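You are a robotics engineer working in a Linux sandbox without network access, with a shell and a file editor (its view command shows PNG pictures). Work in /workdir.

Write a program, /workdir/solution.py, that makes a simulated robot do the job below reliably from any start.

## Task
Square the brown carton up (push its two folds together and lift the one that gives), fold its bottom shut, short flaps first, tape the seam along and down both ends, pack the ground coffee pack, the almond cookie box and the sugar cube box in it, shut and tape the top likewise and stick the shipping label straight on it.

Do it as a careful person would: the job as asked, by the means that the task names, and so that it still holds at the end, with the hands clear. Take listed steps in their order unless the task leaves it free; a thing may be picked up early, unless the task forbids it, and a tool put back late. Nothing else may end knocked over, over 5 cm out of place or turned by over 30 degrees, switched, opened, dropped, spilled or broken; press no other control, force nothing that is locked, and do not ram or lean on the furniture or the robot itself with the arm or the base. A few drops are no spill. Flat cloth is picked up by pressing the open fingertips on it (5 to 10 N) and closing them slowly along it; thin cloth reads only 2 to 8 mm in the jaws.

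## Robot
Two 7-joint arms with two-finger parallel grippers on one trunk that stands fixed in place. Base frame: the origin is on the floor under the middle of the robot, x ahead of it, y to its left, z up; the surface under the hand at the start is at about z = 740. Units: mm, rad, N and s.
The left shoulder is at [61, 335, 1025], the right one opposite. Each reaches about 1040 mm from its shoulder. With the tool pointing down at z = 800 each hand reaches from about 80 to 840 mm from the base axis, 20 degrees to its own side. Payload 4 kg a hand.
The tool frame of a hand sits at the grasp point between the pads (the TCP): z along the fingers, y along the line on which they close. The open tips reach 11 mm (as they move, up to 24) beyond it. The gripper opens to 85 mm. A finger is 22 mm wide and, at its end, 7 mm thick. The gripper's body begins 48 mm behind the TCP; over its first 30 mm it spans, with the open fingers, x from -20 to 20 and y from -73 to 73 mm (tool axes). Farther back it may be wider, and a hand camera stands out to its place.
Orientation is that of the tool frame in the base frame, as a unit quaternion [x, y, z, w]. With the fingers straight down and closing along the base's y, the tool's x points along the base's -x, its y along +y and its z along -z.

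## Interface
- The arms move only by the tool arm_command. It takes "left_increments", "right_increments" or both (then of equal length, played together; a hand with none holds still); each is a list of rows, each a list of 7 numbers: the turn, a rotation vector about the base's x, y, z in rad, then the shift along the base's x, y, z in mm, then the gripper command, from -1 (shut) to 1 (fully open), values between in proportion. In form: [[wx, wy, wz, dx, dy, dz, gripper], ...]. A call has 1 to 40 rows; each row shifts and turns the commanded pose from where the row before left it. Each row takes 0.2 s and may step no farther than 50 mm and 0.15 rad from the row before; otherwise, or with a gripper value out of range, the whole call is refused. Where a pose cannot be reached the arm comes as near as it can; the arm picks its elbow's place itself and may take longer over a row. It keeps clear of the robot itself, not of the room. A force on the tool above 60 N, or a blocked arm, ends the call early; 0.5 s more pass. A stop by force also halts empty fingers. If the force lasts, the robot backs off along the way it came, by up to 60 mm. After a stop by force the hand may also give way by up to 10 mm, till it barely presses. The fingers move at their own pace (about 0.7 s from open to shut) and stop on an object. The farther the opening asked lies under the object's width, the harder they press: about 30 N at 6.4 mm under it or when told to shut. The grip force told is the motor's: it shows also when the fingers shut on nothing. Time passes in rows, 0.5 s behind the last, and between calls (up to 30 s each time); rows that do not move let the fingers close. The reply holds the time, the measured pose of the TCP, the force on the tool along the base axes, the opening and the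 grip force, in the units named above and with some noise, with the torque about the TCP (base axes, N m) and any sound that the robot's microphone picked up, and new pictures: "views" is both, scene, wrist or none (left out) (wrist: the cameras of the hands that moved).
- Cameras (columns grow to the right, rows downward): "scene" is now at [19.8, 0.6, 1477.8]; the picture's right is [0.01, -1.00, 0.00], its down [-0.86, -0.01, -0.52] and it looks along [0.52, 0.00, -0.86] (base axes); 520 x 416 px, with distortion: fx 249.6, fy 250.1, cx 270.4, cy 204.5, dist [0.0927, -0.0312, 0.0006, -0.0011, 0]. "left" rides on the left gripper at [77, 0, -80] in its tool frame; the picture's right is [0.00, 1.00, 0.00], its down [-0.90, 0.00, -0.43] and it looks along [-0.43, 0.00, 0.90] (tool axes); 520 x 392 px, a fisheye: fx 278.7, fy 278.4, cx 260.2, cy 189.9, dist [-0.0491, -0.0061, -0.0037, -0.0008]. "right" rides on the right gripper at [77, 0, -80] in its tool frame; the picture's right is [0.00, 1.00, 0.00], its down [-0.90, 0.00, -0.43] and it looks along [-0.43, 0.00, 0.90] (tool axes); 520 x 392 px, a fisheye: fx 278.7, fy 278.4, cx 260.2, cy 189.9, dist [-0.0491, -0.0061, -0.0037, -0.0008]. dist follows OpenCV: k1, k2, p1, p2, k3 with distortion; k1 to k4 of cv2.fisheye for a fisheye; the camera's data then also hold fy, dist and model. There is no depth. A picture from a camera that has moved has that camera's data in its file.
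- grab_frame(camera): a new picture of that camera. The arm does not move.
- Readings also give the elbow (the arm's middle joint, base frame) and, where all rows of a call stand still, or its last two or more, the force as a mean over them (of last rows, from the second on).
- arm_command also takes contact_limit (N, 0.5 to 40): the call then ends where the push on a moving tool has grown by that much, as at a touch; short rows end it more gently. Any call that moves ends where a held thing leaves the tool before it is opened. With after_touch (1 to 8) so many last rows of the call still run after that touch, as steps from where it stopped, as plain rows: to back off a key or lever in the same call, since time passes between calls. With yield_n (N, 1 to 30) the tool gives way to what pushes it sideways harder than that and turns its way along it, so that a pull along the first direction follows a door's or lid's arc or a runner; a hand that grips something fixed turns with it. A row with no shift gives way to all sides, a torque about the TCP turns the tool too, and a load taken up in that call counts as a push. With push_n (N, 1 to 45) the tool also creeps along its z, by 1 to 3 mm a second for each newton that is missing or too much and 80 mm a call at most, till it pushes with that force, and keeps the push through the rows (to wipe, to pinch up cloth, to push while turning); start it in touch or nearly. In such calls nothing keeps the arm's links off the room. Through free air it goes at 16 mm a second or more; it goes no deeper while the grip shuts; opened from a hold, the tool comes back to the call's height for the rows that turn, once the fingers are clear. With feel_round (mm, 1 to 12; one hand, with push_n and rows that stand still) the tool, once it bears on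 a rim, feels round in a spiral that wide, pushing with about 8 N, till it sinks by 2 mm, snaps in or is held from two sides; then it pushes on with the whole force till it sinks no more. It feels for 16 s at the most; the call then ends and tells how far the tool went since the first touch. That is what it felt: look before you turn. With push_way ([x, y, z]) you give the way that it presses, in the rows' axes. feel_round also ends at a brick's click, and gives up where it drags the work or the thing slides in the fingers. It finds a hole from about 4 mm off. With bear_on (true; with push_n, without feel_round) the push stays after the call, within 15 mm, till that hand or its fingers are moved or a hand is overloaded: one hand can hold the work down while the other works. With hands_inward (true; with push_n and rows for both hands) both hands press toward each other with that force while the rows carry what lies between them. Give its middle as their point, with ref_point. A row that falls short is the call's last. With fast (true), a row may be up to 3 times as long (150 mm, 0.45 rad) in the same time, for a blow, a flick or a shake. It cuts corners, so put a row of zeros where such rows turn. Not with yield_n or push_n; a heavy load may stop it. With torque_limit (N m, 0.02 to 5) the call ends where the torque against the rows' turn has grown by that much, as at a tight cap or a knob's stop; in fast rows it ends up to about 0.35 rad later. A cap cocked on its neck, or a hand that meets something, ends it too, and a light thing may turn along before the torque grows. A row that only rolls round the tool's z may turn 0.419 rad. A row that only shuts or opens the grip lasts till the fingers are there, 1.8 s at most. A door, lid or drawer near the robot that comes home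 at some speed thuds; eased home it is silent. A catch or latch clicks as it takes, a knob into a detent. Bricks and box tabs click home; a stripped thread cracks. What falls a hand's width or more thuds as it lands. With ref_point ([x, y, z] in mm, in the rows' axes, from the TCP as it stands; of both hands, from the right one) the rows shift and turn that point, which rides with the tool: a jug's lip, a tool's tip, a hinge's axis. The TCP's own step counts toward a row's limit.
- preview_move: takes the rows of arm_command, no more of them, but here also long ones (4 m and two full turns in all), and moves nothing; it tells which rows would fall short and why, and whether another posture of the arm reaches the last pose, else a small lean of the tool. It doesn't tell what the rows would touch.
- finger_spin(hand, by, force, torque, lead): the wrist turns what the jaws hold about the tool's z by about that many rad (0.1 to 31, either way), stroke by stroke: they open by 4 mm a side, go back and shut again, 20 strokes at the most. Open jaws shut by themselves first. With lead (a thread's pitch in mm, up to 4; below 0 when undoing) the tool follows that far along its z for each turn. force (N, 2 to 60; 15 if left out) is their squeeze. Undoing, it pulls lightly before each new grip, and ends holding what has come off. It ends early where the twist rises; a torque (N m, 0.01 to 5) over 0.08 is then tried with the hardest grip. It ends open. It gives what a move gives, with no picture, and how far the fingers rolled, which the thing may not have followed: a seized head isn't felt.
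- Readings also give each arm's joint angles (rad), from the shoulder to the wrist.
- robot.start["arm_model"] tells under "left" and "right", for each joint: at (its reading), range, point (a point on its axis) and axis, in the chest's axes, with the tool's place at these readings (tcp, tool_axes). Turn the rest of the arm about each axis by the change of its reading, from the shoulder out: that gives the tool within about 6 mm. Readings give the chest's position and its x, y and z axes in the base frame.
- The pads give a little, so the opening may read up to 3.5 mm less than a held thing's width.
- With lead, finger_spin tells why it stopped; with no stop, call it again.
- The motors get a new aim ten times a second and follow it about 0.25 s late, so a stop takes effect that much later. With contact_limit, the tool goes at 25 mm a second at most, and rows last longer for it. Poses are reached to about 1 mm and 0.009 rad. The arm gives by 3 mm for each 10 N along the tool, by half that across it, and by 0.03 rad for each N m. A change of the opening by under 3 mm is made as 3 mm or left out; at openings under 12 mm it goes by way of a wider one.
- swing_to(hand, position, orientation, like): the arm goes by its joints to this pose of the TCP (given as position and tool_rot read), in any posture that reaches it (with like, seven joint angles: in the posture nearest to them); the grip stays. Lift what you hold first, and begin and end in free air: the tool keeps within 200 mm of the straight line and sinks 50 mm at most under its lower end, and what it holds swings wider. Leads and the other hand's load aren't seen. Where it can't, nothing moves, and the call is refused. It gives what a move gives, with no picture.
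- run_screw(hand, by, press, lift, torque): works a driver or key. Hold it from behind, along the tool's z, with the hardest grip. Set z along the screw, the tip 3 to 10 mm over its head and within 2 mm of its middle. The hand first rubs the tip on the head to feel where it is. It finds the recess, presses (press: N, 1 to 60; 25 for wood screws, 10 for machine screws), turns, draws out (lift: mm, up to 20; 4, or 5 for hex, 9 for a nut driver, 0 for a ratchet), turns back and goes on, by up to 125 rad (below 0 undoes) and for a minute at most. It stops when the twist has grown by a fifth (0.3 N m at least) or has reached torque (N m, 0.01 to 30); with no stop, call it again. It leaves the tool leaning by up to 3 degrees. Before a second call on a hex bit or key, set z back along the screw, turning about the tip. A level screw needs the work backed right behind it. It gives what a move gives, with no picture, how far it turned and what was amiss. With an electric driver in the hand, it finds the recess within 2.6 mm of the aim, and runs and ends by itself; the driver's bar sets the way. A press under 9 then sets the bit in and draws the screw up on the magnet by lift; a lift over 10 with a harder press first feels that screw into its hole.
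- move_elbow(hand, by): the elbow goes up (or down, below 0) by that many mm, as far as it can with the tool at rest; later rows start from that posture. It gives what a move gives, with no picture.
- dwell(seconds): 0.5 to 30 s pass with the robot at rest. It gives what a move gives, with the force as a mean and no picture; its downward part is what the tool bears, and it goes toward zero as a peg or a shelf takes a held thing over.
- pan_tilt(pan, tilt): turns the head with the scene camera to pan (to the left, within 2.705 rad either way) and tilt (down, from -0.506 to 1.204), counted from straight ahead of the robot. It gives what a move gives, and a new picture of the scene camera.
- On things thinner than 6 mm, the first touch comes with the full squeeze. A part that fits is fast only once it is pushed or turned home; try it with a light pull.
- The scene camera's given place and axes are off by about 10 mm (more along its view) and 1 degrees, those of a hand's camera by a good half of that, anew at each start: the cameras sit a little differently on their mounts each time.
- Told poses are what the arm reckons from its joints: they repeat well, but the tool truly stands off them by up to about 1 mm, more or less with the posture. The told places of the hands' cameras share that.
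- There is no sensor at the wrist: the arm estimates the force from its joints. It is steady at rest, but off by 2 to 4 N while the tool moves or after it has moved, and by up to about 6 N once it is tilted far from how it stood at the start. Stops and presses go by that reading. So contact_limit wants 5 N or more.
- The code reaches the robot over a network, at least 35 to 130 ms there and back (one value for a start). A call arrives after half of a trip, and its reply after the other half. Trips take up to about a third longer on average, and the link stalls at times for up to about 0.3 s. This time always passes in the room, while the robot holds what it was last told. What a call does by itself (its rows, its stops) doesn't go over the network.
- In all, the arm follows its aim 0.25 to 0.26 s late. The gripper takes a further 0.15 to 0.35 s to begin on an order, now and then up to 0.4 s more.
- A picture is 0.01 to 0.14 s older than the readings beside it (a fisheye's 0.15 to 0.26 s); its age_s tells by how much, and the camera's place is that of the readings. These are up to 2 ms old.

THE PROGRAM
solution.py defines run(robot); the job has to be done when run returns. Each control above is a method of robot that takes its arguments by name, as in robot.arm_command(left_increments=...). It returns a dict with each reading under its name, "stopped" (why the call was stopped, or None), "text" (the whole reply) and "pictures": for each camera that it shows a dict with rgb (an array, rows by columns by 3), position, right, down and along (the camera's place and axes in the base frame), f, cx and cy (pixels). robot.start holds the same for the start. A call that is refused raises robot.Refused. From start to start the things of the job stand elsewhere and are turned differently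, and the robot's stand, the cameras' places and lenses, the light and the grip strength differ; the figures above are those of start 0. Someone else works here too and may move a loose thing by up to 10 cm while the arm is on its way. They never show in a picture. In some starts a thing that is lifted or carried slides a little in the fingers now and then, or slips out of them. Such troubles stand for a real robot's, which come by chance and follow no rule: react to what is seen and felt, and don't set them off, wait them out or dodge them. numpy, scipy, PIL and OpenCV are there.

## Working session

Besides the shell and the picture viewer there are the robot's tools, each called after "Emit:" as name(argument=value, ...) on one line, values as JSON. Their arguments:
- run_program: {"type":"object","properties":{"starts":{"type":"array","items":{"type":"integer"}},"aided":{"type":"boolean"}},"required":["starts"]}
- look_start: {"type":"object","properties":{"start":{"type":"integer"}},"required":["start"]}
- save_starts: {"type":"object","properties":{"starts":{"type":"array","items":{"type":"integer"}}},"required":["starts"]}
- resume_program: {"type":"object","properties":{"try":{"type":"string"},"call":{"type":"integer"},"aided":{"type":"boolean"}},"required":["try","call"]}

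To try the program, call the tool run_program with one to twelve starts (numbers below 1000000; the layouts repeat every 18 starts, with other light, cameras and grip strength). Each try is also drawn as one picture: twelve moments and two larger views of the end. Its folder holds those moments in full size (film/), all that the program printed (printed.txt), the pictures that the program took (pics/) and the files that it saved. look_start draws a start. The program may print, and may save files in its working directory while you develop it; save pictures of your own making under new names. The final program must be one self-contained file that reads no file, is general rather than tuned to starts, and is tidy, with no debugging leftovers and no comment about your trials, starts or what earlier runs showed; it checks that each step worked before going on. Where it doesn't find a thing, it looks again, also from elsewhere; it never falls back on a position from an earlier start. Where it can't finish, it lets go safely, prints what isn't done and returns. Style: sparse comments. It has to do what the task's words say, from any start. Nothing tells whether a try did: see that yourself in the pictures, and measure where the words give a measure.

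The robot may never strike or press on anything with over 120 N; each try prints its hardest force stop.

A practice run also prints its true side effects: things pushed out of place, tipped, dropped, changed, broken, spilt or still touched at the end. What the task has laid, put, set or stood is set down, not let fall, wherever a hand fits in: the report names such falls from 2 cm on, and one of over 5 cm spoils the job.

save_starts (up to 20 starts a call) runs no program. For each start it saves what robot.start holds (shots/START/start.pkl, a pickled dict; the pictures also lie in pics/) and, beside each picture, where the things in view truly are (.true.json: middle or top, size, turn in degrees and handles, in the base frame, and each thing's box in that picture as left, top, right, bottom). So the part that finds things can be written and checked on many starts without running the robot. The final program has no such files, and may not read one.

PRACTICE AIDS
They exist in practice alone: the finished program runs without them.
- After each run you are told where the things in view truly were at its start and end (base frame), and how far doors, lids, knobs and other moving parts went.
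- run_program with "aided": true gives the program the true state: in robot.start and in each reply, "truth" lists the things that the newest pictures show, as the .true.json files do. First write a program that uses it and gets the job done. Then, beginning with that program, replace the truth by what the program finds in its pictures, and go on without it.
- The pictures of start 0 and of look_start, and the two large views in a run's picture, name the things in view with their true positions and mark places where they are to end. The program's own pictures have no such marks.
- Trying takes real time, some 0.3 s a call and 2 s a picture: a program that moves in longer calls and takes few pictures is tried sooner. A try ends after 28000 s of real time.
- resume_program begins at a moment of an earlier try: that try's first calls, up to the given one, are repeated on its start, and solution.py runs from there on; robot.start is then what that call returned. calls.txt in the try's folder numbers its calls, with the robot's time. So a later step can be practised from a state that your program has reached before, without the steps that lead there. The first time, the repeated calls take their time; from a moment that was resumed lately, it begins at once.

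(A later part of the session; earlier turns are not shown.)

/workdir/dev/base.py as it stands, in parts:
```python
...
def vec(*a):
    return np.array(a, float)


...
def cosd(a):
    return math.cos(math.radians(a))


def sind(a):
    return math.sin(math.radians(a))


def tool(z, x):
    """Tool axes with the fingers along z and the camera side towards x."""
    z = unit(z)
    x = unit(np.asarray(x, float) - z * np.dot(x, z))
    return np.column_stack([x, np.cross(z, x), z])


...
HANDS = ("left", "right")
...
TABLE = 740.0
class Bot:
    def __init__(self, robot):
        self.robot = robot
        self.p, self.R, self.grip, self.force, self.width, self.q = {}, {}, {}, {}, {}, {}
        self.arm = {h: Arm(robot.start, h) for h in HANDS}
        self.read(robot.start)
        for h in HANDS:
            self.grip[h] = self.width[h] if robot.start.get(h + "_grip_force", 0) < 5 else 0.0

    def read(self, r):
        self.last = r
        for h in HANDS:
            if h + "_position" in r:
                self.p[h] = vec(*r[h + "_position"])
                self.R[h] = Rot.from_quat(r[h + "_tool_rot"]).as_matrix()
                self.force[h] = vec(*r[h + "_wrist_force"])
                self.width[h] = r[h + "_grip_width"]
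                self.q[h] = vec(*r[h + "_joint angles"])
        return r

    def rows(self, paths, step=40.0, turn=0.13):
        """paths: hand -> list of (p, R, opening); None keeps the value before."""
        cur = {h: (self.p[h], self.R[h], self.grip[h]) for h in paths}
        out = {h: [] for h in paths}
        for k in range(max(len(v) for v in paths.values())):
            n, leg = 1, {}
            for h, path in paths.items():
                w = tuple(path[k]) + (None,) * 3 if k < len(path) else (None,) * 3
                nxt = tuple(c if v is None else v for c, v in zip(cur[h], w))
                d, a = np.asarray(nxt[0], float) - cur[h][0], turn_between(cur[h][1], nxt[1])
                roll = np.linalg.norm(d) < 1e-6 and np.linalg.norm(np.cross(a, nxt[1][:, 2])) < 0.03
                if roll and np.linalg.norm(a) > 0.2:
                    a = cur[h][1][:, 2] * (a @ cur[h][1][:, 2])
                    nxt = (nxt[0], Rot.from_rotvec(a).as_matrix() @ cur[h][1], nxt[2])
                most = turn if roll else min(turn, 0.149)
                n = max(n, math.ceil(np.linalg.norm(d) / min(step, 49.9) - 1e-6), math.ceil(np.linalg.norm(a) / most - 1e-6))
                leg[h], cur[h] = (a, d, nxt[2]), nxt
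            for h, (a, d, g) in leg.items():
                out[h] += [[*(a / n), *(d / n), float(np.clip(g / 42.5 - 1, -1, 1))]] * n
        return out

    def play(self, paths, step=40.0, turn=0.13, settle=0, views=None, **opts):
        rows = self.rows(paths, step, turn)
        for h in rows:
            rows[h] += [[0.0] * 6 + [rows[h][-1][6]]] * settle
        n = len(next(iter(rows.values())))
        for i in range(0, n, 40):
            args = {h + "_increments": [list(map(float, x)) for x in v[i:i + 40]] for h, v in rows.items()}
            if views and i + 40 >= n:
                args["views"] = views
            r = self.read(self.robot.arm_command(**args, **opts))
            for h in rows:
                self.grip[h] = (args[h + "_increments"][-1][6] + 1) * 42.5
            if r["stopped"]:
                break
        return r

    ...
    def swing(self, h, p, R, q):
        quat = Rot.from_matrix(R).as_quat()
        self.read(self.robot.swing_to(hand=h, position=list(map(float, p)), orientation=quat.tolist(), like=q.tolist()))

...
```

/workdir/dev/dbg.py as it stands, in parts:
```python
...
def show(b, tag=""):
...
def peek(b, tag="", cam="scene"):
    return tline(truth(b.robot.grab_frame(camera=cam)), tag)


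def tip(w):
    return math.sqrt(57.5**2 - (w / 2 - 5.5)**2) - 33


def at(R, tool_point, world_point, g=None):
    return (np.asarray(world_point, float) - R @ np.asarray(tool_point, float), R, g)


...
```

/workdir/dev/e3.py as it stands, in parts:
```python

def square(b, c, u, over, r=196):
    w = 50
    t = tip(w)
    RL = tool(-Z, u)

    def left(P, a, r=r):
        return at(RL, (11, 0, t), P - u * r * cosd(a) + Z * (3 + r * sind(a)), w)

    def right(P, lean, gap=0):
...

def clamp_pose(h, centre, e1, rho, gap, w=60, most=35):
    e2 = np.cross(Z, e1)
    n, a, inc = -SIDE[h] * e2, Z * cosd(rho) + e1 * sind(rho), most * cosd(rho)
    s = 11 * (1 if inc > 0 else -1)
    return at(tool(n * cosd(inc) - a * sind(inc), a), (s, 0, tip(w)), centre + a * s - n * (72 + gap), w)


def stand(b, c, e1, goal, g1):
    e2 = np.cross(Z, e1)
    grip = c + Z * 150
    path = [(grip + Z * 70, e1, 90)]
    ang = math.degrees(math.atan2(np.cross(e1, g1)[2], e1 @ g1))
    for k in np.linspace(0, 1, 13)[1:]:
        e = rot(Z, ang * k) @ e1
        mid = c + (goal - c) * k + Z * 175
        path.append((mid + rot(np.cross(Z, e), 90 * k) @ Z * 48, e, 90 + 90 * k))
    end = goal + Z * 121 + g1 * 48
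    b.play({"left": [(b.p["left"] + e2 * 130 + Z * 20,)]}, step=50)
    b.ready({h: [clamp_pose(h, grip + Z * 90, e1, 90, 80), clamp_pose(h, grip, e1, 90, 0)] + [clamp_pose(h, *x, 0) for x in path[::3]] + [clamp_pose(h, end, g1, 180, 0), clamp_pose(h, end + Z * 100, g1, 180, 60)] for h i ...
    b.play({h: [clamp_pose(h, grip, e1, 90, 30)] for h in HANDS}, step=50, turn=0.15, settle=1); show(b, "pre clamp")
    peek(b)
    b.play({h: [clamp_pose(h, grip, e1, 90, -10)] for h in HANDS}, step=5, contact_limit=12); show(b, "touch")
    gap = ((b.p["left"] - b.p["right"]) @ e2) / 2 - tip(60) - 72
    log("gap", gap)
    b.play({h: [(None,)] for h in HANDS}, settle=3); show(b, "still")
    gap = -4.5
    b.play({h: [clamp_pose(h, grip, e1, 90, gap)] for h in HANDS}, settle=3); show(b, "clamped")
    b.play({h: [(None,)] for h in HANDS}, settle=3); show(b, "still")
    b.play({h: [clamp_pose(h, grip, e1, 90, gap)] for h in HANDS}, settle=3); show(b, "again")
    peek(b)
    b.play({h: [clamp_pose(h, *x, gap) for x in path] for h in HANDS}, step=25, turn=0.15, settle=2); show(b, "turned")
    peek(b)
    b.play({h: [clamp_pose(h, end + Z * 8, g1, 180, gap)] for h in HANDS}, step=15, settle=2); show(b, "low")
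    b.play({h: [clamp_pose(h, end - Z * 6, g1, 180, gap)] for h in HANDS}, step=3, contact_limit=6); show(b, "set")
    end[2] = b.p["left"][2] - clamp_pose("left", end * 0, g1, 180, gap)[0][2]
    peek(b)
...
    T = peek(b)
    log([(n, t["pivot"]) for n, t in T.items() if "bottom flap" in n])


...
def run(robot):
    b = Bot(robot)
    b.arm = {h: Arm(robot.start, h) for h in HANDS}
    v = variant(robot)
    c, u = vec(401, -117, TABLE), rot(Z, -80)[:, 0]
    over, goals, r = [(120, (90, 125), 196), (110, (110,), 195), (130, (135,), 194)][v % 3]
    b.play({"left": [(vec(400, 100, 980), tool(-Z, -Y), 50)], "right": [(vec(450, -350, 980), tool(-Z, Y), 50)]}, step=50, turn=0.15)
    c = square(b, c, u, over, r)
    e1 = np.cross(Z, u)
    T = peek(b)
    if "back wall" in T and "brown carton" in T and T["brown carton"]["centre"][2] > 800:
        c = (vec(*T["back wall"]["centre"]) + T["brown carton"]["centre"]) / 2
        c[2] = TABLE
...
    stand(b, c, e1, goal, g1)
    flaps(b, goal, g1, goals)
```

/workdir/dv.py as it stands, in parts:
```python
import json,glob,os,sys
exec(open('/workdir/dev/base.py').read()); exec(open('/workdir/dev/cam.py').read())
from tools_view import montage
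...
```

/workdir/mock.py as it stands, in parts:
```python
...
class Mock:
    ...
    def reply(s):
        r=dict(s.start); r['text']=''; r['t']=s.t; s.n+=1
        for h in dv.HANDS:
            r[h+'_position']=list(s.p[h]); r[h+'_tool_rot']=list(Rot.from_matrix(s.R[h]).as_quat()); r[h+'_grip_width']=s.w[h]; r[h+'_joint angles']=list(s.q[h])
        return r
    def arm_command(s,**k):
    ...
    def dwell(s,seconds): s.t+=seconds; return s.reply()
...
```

```bash
cd /workdir
python - <<'E'
s=open('dev/base.py').read()
s=s.replace('''        self.read(robot.start)
''','''        self.aim = {}
        self.read(robot.start)
''')
s=s.replace('''    def read(self, r):
        self.last = r
        for h in HANDS:
            if h + "_position" in r:
                self.p[h] = vec(*r[h + "_position"])
                self.R[h] = Rot.from_quat(r[h + "_tool_rot"]).as_matrix()
''','''    def read(self, r, keep=()):
        """Takes in a reply. The hands in keep hold their commanded pose, which a load may bend them away from."""
        self.last = r
        for h in HANDS:
            if h + "_position" in r:
                self.p[h] = vec(*r[h + "_position"])
                self.R[h] = Rot.from_quat(r[h + "_tool_rot"]).as_matrix()
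                if h not in keep or np.linalg.norm(self.aim[h][0] - self.p[h]) < 1.5:
                    self.aim[h] = (self.p[h], self.R[h])
''')
s=s.replace("cur = {h: (self.p[h], self.R[h], self.grip[h]) for h in paths}","cur = {h: (*self.aim[h], self.grip[h]) for h in paths}")
i=s.index("                roll = np.linalg"); j=s.index("                n = max(n")
s=s[:i]+s[j:]
s=s.replace("np.linalg.norm(a) / most - 1e-6","np.linalg.norm(a) / min(turn, 0.149) - 1e-6")
s=s.replace('''            r = self.read(self.robot.arm_command(**args, **opts))
            for h in rows:
                self.grip[h] = (args[h + "_increments"][-1][6] + 1) * 42.5
            if r["stopped"]:
''','''            r = self.robot.arm_command(**args, **opts)
            short = "out of reach" in r["text"]
            for h, v in rows.items():
                p, R = self.aim[h]
                for row in v[i:i + 40]:
                    p, R = p + row[3:6], Rot.from_rotvec(row[:3]).as_matrix() @ R
                self.aim[h], self.grip[h] = (p, R), (row[6] + 1) * 42.5
            lost = r["stopped"] or short or "push_n" in opts
            self.read(r, [h for h in HANDS if not (lost and h in rows)])
            if r["stopped"] or short:
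''')
s=s.replace("orientation=quat.tolist(), like=q.tolist()))","orientation=quat.tolist(), like=q.tolist()), [o for o in HANDS if o != h])")
open('dev/base.py','w').write(s)

s=open('dev/e3.py').read()
i=s.index("def square"); j=s.index("def clamp_pose")
s=s[:i]+'''def square(b, c, u, over, hold, z0):
    w = 50
    t = tip(w)
    RL = tool(-Z, u)

    def left(P, a, r=200, down=0, inboard=0):
        return at(RL, (11, 0, t), P - u * (r * cosd(a) - inboard) + Z * (4 + r * sind(a) - down), w)

    def right(P, lean, gap=0):
        R = tool(-Z * cosd(lean) - u * sind(lean), -u)
        return at(R, (11, 0, t), P + u * (140 + gap) + Z * (2 + 22 * sind(lean)), w)

    P = c + u * 100
    pl, pr = left(P, 0, 208, 4 - z0), right(P, 0, 8)
    b.play({"left": [(pl[0] + Z * 100, *pl[1:]), pl], "right": [(pr[0] + Z * 100, *pr[1:]), pr]}, step=50, turn=0.15, settle=1); show(b, "down")
    b.play({"left": [(b.p["left"] + u * 16,)], "right": [(b.p["right"] - u * 16,)]}, step=4, contact_limit=8); show(b, "touch")
    A, B = b.p["left"] + u * 11, b.p["right"] - u * 11
    P = P + u * (((A + B) / 2 - P) @ u + 30)
    ls, rs = [], []
    for a in (0, 3, 6, 10, 15, 20, 25, 30, 35, 40, 45, 50, 55, 60, 65, 70, 75, 80):
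        k = np.clip((a - 25) / 45, 0, 1)
        Q = P - u * 130 * k
        ls.append(left(Q, a, 193, 4 - z0))
        rs.append(right(Q, 35 * k, -5 + 5 * k))
    for lo, hi in ((0, 5), (5, 7), (7, 9), (9, 12), (12, 18)):
        b.play({"left": ls[lo:hi], "right": rs[lo:hi]}, step=12, settle=2); show(b, "open")
        peek(b)
    b.play({"right": [(b.p["right"] + u * 25 + Z * 15,), (b.p["right"] + u * 130 + Z * 130,), (b.p["right"] + u * 270 + Z * 200, tool(-Z, -u))]}, step=45); show(b, "right off")
    top = lambda a: left(Q, a, 200, 6 - 4 * sind(a - 90) * (a > 90))
    b.play({"left": [top(a) for a in range(85, 121, 5)]}, step=18, settle=2); show(b, "120")
    peek(b)
    if over > 120:
        b.play({"left": [top(a) for a in range(125, over + 1, 5)]}, step=18, settle=2); show(b, "over")
        peek(b)
    if hold:
        b.robot.dwell(seconds=hold)
    if over > 120:
        b.play({"left": [top(a) for a in range(over - 5, 119, -5)]}, step=18, settle=2); show(b, "120")
        peek(b)
    b.play({"left": [top(a) for a in range(115, 79, -5)]}, step=18, settle=2); show(b, "back")
    peek(b)
    b.play({"left": [left(Q, 80, 203), left(Q, 75, 215), left(Q, 75, 250)]}, step=12, settle=1); show(b, "let go")
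    peek(b)
    b.robot.dwell(seconds=3)
    peek(b)
    return Q + u * 70


'''+s[j:]
s=s.replace("(72 + gap)","(74 + gap)").replace("- tip(60) - 72","- tip(60) - 74")
s=s.replace("grip = c + Z * 150","grip = c + Z * 125").replace("@ Z * 48","@ Z * 21").replace("g1 * 48","g1 * 21")
s=s.replace('''b.play({h: [clamp_pose(h, grip, e1, 90, 30)] for h in HANDS}''','''b.play({h: [clamp_pose(h, grip, e1, 90, gaps[h])] for h in HANDS}''')
s=s.replace("clamp_pose(h, grip + Z * 90, e1, 90, 80), ","clamp_pose(h, grip + Z * 110, e1, 90, gaps[h] + 20), ")
s=s.replace("def stand(b, c, e1, goal, g1):","def stand(b, c, e1, goal, g1, a):\n    gaps = {'left': 25 + max(0, 165 / math.tan(math.radians(a))), 'right': 25 + max(0, -165 / math.tan(math.radians(a)))}")
i=s.index('    b.play({h: [clamp_pose(h, grip, e1, 90, -10)]'); j=s.index("    b.play({h: [clamp_pose(h, *x, gap)")
s=s[:i]+'''    b.play({h: [clamp_pose(h, grip, e1, 90, 4)] for h in HANDS}, step=10, settle=2); show(b, "near")
    peek(b)
    gap = -6
    b.play({h: [clamp_pose(h, grip, e1, 90, gap)] for h in HANDS}, step=4, settle=3); show(b, "clamped")
    peek(b)
'''+s[j:]
s=s.replace('b.p["left"] + e2 * 130 + Z * 20','b.p["left"] + e2 * 100 + Z * 20')
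s=s.replace('''    b.play({h: [clamp_pose(h, end - Z * 6, g1, 180, gap)] for h in HANDS}, step=3, contact_limit=6); show(b, "set")
    end[2] = b.p["left"][2] - clamp_pose("left", end * 0, g1, 180, gap)[0][2]
''','''    b.play({h: [clamp_pose(h, end - Z * 2, g1, 180, gap)] for h in HANDS}, step=4, settle=2); show(b, "set")
''')
s=s.replace('''over, goals, r = [(120, (90, 125), 196), (110, (110,), 195), (130, (135,), 194)][v % 3]''','''over, hold, z0, goals = [(150, 0, 4, (90, 125)), (120, 12, 3, (110,)), (170, 0, 5, (135,))][v % 3]''').replace("c = square(b, c, u, over, r)","c = square(b, c, u, over, hold, z0)")
s=s.replace('''        c = (vec(*T["back wall"]["centre"]) + T["brown carton"]["centre"]) / 2
        c[2] = TABLE
''','''        c = (vec(*T["back wall"]["centre"]) + T["brown carton"]["centre"]) / 2
        a = 180 - T["back wall"]["now"]
        c = c + u * 100 * cosd(a)
        c[2] = TABLE
''').replace("    e1 = np.cross(Z, u)\n","    e1, a = np.cross(Z, u), 75\n").replace("stand(b, c, e1, goal, g1)\n","stand(b, c, e1, goal, g1, a)\n")
open('dev/e3.py','w').write(s)
E
./build.sh dev/base.py dev/cam.py dev/kin.py dev/dbg.py dev/e3.py; python mock.py 4 22 40 2>&1 | cut -c1-170 | tail -20; grep "  ready" tmp/log.txt
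```

```text
476 solution.py
start 4
  t=110 calls=73 pics=30
start 22
  t=104 calls=62 pics=24
start 40
  t=99 calls=65 pics=26
   ready left -1.00 0.20 [ 0.01  0.92  0.    2.45 -1.75  1.61  1.8 ]
   ready right 0.45 0.45 None
```

```bash
cd /workdir && ls . dev runs && cat dev/base.py
```

```text
.:
__pycache__
build.sh
dev
dv.py
lg
maps.py
mock.py
pics
runs
shots
solution.py
start0
tmp
tools_view.py

dev:
base.py
cam.py
dbg.py
e1.py
e2.py
e3.py
kin.py

runs:
002_start0
003_start0
004_start14
005_start14
005_start4
006_start4
007_start4
009_start22
009_start4
009_start40
009_start58
009_start76
009_start94
010_start22
010_start4
010_start40
010_start58
010_start76
010_start94
013_start22
013_start4
013_start40
import math
import time

import cv2
import numpy as np
from scipy.spatial.transform import Rotation as Rot

X, Y, Z = np.eye(3)


def vec(*a):
    return np.array(a, float)


def unit(v):
    v = np.asarray(v, float)
    return v / np.linalg.norm(v)


def rot(axis, deg):
    return Rot.from_rotvec(unit(axis) * math.radians(deg)).as_matrix()


def cosd(a):
    return math.cos(math.radians(a))


def sind(a):
    return math.sin(math.radians(a))


def tool(z, x):
    """Tool axes with the fingers along z and the camera side towards x."""
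    z = unit(z)
    x = unit(np.asarray(x, float) - z * np.dot(x, z))
    return np.column_stack([x, np.cross(z, x), z])


def turn_between(a, b):
    return Rot.from_matrix(b @ a.T).as_rotvec()


DOWN = tool(-Z, -X)
HANDS = ("left", "right")
SIDE = {"left": 1, "right": -1}
TABLE = 740.0


class Bot:
    def __init__(self, robot):
        self.robot = robot
        self.p, self.R, self.grip, self.force, self.width, self.q = {}, {}, {}, {}, {}, {}
        self.arm = {h: Arm(robot.start, h) for h in HANDS}
        self.aim = {}
        self.read(robot.start)
        for h in HANDS:
            self.grip[h] = self.width[h] if robot.start.get(h + "_grip_force", 0) < 5 else 0.0

    def read(self, r, keep=()):
        """Takes in a reply. The hands in keep hold their commanded pose, which a load may bend them away from."""
        self.last = r
        for h in HANDS:
            if h + "_position" in r:
                self.p[h] = vec(*r[h + "_position"])
                self.R[h] = Rot.from_quat(r[h + "_tool_rot"]).as_matrix()
                if h not in keep or np.linalg.norm(self.aim[h][0] - self.p[h]) < 1.5:
                    self.aim[h] = (self.p[h], self.R[h])
                self.force[h] = vec(*r[h + "_wrist_force"])
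                self.width[h] = r[h + "_grip_width"]
                self.q[h] = vec(*r[h + "_joint angles"])
        return r

    def rows(self, paths, step=40.0, turn=0.13):
        """paths: hand -> list of (p, R, opening); None keeps the value before."""
        cur = {h: (*self.aim[h], self.grip[h]) for h in paths}
        out = {h: [] for h in paths}
        for k in range(max(len(v) for v in paths.values())):
            n, leg = 1, {}
            for h, path in paths.items():
                w = tuple(path[k]) + (None,) * 3 if k < len(path) else (None,) * 3
                nxt = tuple(c if v is None else v for c, v in zip(cur[h], w))
                d, a = np.asarray(nxt[0], float) - cur[h][0], turn_between(cur[h][1], nxt[1])
                n = max(n, math.ceil(np.linalg.norm(d) / min(step, 49.9) - 1e-6), math.ceil(np.linalg.norm(a) / min(turn, 0.149) - 1e-6))
                leg[h], cur[h] = (a, d, nxt[2]), nxt
            for h, (a, d, g) in leg.items():
                out[h] += [[*(a / n), *(d / n), float(np.clip(g / 42.5 - 1, -1, 1))]] * n
        return out

    def play(self, paths, step=40.0, turn=0.13, settle=0, views=None, **opts):
        rows = self.rows(paths, step, turn)
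        for h in rows:
            rows[h] += [[0.0] * 6 + [rows[h][-1][6]]] * settle
        n = len(next(iter(rows.values())))
        for i in range(0, n, 40):
            args = {h + "_increments": [list(map(float, x)) for x in v[i:i + 40]] for h, v in rows.items()}
            if views and i + 40 >= n:
                args["views"] = views
            r = self.robot.arm_command(**args, **opts)
            short = "out of reach" in r["text"]
            for h, v in rows.items():
                p, R = self.aim[h]
                for row in v[i:i + 40]:
                    p, R = p + row[3:6], Rot.from_rotvec(row[:3]).as_matrix() @ R
                self.aim[h], self.grip[h] = (p, R), (row[6] + 1) * 42.5
            lost = r["stopped"] or short or "push_n" in opts
            self.read(r, [h for h in HANDS if not (lost and h in rows)])
            if r["stopped"] or short:
                break
        return r

    def go(self, h, p=None, R=None, g=None, **opts):
        return self.play({h: [(p, R, g)]}, **opts)

    def swing(self, h, p, R, q):
        quat = Rot.from_matrix(R).as_quat()
        self.read(self.robot.swing_to(hand=h, position=list(map(float, p)), orientation=quat.tolist(), like=q.tolist()), [o for o in HANDS if o != h])

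    def ready(self, paths):
        """Brings each hand to the first pose of its path, in a posture that suits the whole of it."""
        straight = {}
        for h, poses in paths.items():
            now = self.arm[h].follow(self.q[h], poses)
            score, q = (now, None) if now > 0.35 else self.arm[h].best(poses)
            log("   ready", h, "%.2f %.2f" % (now, score), None if q is None else np.round(q, 2))
            if q is not None and score > now + 0.05:
                try:
                    self.swing(h, *poses[0][:2], q)
                except self.robot.Refused as e:
                    log("   refused", e)
            straight[h] = poses[:1]
        self.play(straight, step=50, turn=0.15)

    def look(self, cam):
        return self.robot.grab_frame(camera=cam)["pictures"][cam]


CAM_P = vec(77, 0, -80)
CAM_R = np.column_stack([[0, 1, 0], unit([-0.9027, 0, -0.4303]), unit([-0.4303, 0, 0.9027])])


def view_pose(eye, target, side):
    """The hand's pose that puts its camera at eye, looking at target; side is where the camera stands out."""
    along = unit(np.asarray(target, float) - eye)
    down = -unit(side - along * np.dot(side, along))
    R = np.column_stack([np.cross(down, along), down, along]) @ CAM_R.T
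    return np.asarray(eye, float) - R @ CAM_P, R
```

```bash
cd /workdir && cat dev/e3.py dev/dbg.py && cat build.sh lg
```

```text
def square(b, c, u, over, hold, z0):
    w = 50
    t = tip(w)
    RL = tool(-Z, u)

    def left(P, a, r=200, down=0, inboard=0):
        return at(RL, (11, 0, t), P - u * (r * cosd(a) - inboard) + Z * (4 + r * sind(a) - down), w)

    def right(P, lean, gap=0):
        R = tool(-Z * cosd(lean) - u * sind(lean), -u)
        return at(R, (11, 0, t), P + u * (140 + gap) + Z * (2 + 22 * sind(lean)), w)

    P = c + u * 100
    pl, pr = left(P, 0, 208, 4 - z0), right(P, 0, 8)
    b.play({"left": [(pl[0] + Z * 100, *pl[1:]), pl], "right": [(pr[0] + Z * 100, *pr[1:]), pr]}, step=50, turn=0.15, settle=1); show(b, "down")
    b.play({"left": [(b.p["left"] + u * 16,)], "right": [(b.p["right"] - u * 16,)]}, step=4, contact_limit=8); show(b, "touch")
    A, B = b.p["left"] + u * 11, b.p["right"] - u * 11
    P = P + u * (((A + B) / 2 - P) @ u + 30)
    ls, rs = [], []
    for a in (0, 3, 6, 10, 15, 20, 25, 30, 35, 40, 45, 50, 55, 60, 65, 70, 75, 80):
        k = np.clip((a - 25) / 45, 0, 1)
        Q = P - u * 130 * k
        ls.append(left(Q, a, 193, 4 - z0))
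        rs.append(right(Q, 35 * k, -5 + 5 * k))
    for lo, hi in ((0, 5), (5, 7), (7, 9), (9, 12), (12, 18)):
        b.play({"left": ls[lo:hi], "right": rs[lo:hi]}, step=12, settle=2); show(b, "open")
        peek(b)
    b.play({"right": [(b.p["right"] + u * 25 + Z * 15,), (b.p["right"] + u * 130 + Z * 130,), (b.p["right"] + u * 270 + Z * 200, tool(-Z, -u))]}, step=45); show(b, "right off")
    top = lambda a: left(Q, a, 200, 6 - 4 * sind(a - 90) * (a > 90))
    b.play({"left": [top(a) for a in range(85, 121, 5)]}, step=18, settle=2); show(b, "120")
    peek(b)
    if over > 120:
        b.play({"left": [top(a) for a in range(125, over + 1, 5)]}, step=18, settle=2); show(b, "over")
        peek(b)
    if hold:
        b.robot.dwell(seconds=hold)
    if over > 120:
        b.play({"left": [top(a) for a in range(over - 5, 119, -5)]}, step=18, settle=2); show(b, "120")
        peek(b)
    b.play({"left": [top(a) for a in range(115, 79, -5)]}, step=18, settle=2); show(b, "back")
    peek(b)
    b.play({"left": [left(Q, 80, 203), left(Q, 75, 215), left(Q, 75, 250)]}, step=12, settle=1); show(b, "let go")
    peek(b)
    b.robot.dwell(seconds=3)
    peek(b)
    return Q + u * 70


def clamp_pose(h, centre, e1, rho, gap, w=60, most=35):
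    e2 = np.cross(Z, e1)
    n, a, inc = -SIDE[h] * e2, Z * cosd(rho) + e1 * sind(rho), most * cosd(rho)
    s = 11 * (1 if inc > 0 else -1)
    return at(tool(n * cosd(inc) - a * sind(inc), a), (s, 0, tip(w)), centre + a * s - n * (74 + gap), w)


def stand(b, c, e1, goal, g1, a):
    gaps = {'left': 25 + max(0, 165 / math.tan(math.radians(a))), 'right': 25 + max(0, -165 / math.tan(math.radians(a)))}
    e2 = np.cross(Z, e1)
    grip = c + Z * 125
    path = [(grip + Z * 70, e1, 90)]
    ang = math.degrees(math.atan2(np.cross(e1, g1)[2], e1 @ g1))
    for k in np.linspace(0, 1, 13)[1:]:
        e = rot(Z, ang * k) @ e1
        mid = c + (goal - c) * k + Z * 175
        path.append((mid + rot(np.cross(Z, e), 90 * k) @ Z * 21, e, 90 + 90 * k))
    end = goal + Z * 121 + g1 * 21
    b.play({"left": [(b.p["left"] + e2 * 100 + Z * 20,)]}, step=50)
    b.ready({h: [clamp_pose(h, grip + Z * 110, e1, 90, gaps[h] + 20), clamp_pose(h, grip, e1, 90, 0)] + [clamp_pose(h, *x, 0) for x in path[::3]] + [clamp_pose(h, end, g1, 180, 0), clamp_pose(h, end + Z * 100, g1, 180, 60)] for h in HANDS}); show(b, "ready")
    b.play({h: [clamp_pose(h, grip, e1, 90, gaps[h])] for h in HANDS}, step=50, turn=0.15, settle=1); show(b, "pre clamp")
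    peek(b)
    b.play({h: [clamp_pose(h, grip, e1, 90, 4)] for h in HANDS}, step=10, settle=2); show(b, "near")
    peek(b)
    gap = -6
    b.play({h: [clamp_pose(h, grip, e1, 90, gap)] for h in HANDS}, step=4, settle=3); show(b, "clamped")
    peek(b)
    b.play({h: [clamp_pose(h, *x, gap) for x in path] for h in HANDS}, step=25, turn=0.15, settle=2); show(b, "turned")
    peek(b)
    b.play({h: [clamp_pose(h, end + Z * 8, g1, 180, gap)] for h in HANDS}, step=15, settle=2); show(b, "low")
    b.play({h: [clamp_pose(h, end - Z * 2, g1, 180, gap)] for h in HANDS}, step=4, settle=2); show(b, "set")
    peek(b)
    b.play({h: [clamp_pose(h, end, g1, 180, 8), clamp_pose(h, end + Z * 30, g1, 180, 50), clamp_pose(h, end + Z * 100, g1, 180, 60)] for h in HANDS}, step=30, settle=1); show(b, "free")
    T = peek(b)
    log([(n, t["pivot"]) for n, t in T.items() if "bottom flap" in n])


def flaps(b, c, e1, goals):
    e2 = np.cross(Z, e1)
    top = c + Z * 171

    def flap(out, half, a, r, lift=0):
        return top + out * half + (Z * cosd(a) - out * sind(a)) * r + (Z * sind(a) + out * cosd(a)) * lift
    for h, p, R in (("left", top + Z * 120 + e2 * 250, tool(-Z, -e2)), ("right", top + Z * 150 - e2 * 100, tool(-Z, e1))):
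        b.swing(h, p, R, b.arm[h].best([(p, R)])[1]); show(b, "swung")
    h, R = "right", tool(-Z, e1)
    for out in (e1, -e1):
        corner = (-11 * (out @ e1), 0, 24)
        b.play({h: [at(R, corner, flap(out, 100, 0, 100, 15), 0), at(R, corner, flap(out, 100, 0, 55, 15))]}, step=50, turn=0.15, settle=1); show(b, "pre short")
        for goal in goals:
            def pt(a):
                return at(R, corner if a <= 90 else (-corner[0], 0, 24), flap(out, 100, a, 55 if a <= 90 else 55 - 20 * min(1, (a - 90) / 10), 2))
            b.play({h: [pt(a) for a in list(range(0 if goal == goals[0] else 45, goal, 15)) + [goal]]}, step=14, settle=2); show(b, "short %d" % goal)
            peek(b)
            b.play({h: [pt(a) for a in (goal - 25, goal - 50, 30)] + [(top + Z * 130,)]}, step=25, settle=1); show(b, "let")
            peek(b)
    b.play({h: [(top + Z * 150 + e2 * 150 * SIDE[h], tool(-Z, -SIDE[h] * e2))] for h in HANDS}, step=50, turn=0.15)
    outs = {h: e2 * SIDE[h] for h in HANDS}
    Rs = {h: tool(-Z - outs[h] * 0.8, -outs[h]) for h in HANDS}
    b.play({h: [at(Rs[h], (0, 0, 20), flap(outs[h], 70, 0, 45, 25), 50)] for h in HANDS}, step=50, turn=0.15); show(b, "pre long")
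    for lo, hi in ((0, 30), (45, 90)):
        b.play({h: [at(Rs[h], (0, 0, 20), flap(outs[h], 70, a, 42, 10)) for a in range(lo, hi + 1, 15)] for h in HANDS}, step=8, settle=2); show(b, "long")
        peek(b)
    b.play({h: [(b.p[h] + Z * 60 + outs[h] * 40,)] for h in HANDS}, step=25, settle=2); show(b, "long off")
    peek(b)
    b.robot.dwell(seconds=3)
    peek(b)


def run(robot):
    b = Bot(robot)
    b.arm = {h: Arm(robot.start, h) for h in HANDS}
    v = variant(robot)
    c, u = vec(401, -117, TABLE), rot(Z, -80)[:, 0]
    over, hold, z0, goals = [(150, 0, 4, (90, 125)), (120, 12, 3, (110,)), (170, 0, 5, (135,))][v % 3]
    b.play({"left": [(vec(400, 100, 980), tool(-Z, -Y), 50)], "right": [(vec(450, -350, 980), tool(-Z, Y), 50)]}, step=50, turn=0.15)
    c = square(b, c, u, over, hold, z0)
    e1, a = np.cross(Z, u), 75
    T = peek(b)
    if "back wall" in T and "brown carton" in T and T["brown carton"]["centre"][2] > 800:
        c = (vec(*T["back wall"]["centre"]) + T["brown carton"]["centre"]) / 2
        a = 180 - T["back wall"]["now"]
        c = c + u * 100 * cosd(a)
        c[2] = TABLE
    goal, g1 = vec(480, -190, TABLE), rot(Z, 15)[:, 0]
    stand(b, c, e1, goal, g1, a)
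    flaps(b, goal, g1, goals)


JOINTS = True
LOG = open("log.txt", "w")


def log(*a):
    print(*a, file=LOG, flush=True)


def show(b, tag=""):
    r = b.last
    s = "%s t=%.1f" % (tag, r["t"]) + (" STOP:%s" % r["stopped"][:70] if r.get("stopped") else "")
    s += "".join(" %s=%s" % (k, v) for k, v in r.items() if "sound" in k or "heard" in k)
    for h in HANDS:
        s += " |%s %s F%s w%.0f" % (h[0], ",".join("%.0f" % x for x in b.p[h]), ",".join("%.1f" % x for x in r.get(h + "_mean force", b.force[h])), b.width[h])
    log(s)
    if JOINTS:
        log("        q", " | ".join(",".join("%.2f" % x for x in b.q[h]) + " e" + ",".join("%.0f" % x for x in r[h + "_elbow"]) + " g%.0f" % r[h + "_grip_force"] for h in HANDS))
    for line in r["text"].split("\n"):
        if not line.startswith(("t:", "left_", "right_", "chest", "head pan", "left joints", "right joints", "truth", "stopped in", "stops so far")):
            log("      >>", line[:260])


def truth(r):
    return {t["name"].replace("brown carton ", ""): t for t in r.get("truth", [])}


def tline(T, tag=""):
    c = T.get("brown carton")
    s = "   T %s " % tag + ("c=%s yaw=%s tilt=%s " % (",".join("%.0f" % x for x in c["centre"]), c["yaw"], c["tilt"]) if c else "")
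    s += " ".join("%s=%.0f" % ("".join(w[0] for w in n.split()[:2]), t["now"]) for n, t in sorted(T.items()) if "now" in t)
    log(s)
    return T


def peek(b, tag="", cam="scene"):
    return tline(truth(b.robot.grab_frame(camera=cam)), tag)


def tip(w):
    return math.sqrt(57.5**2 - (w / 2 - 5.5)**2) - 33


def at(R, tool_point, world_point, g=None):
    return (np.asarray(world_point, float) - R @ np.asarray(tool_point, float), R, g)


VARIANTS = [208.0, 226.7, 199.6, 236.0, 242.7, 244.2, 264.6, 212.6, 207.5, 202.8, 236.9, 234.3]


def variant(robot):
    return VARIANTS.index(round(robot.start["pictures"]["scene"]["f"], 1))


def home(b):
    b.play({"left": [(vec(450, 180, 1000), tool(-Z, -Y))], "right": [(vec(450, -330, 1000), tool(-Z, Y))]}, step=50, turn=0.4)
    b.play({"left": [(None, tool(-Z, X))], "right": [(None, tool(-Z, X))]}, turn=0.4)
#!/bin/bash
cd /workdir; cat "$@" > solution.py; python3 -m py_compile solution.py && wc -l solution.py
#!/bin/bash
# lg RUN_start FROM TO : compact log
grep -v "^        q" runs/$1/log.txt | sed -e 's/stopped in //' -e 's/the force on the tool changed by as muc[a-z]*/touch/' -e 's/ \(bb\|bt\|fb\|ft\|lb\|lt\|rb\|rt\)=-\?[01]\b//g' | sed -n "${2:-1},${3:-400}p" | cut -c1-${4:-150}
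```

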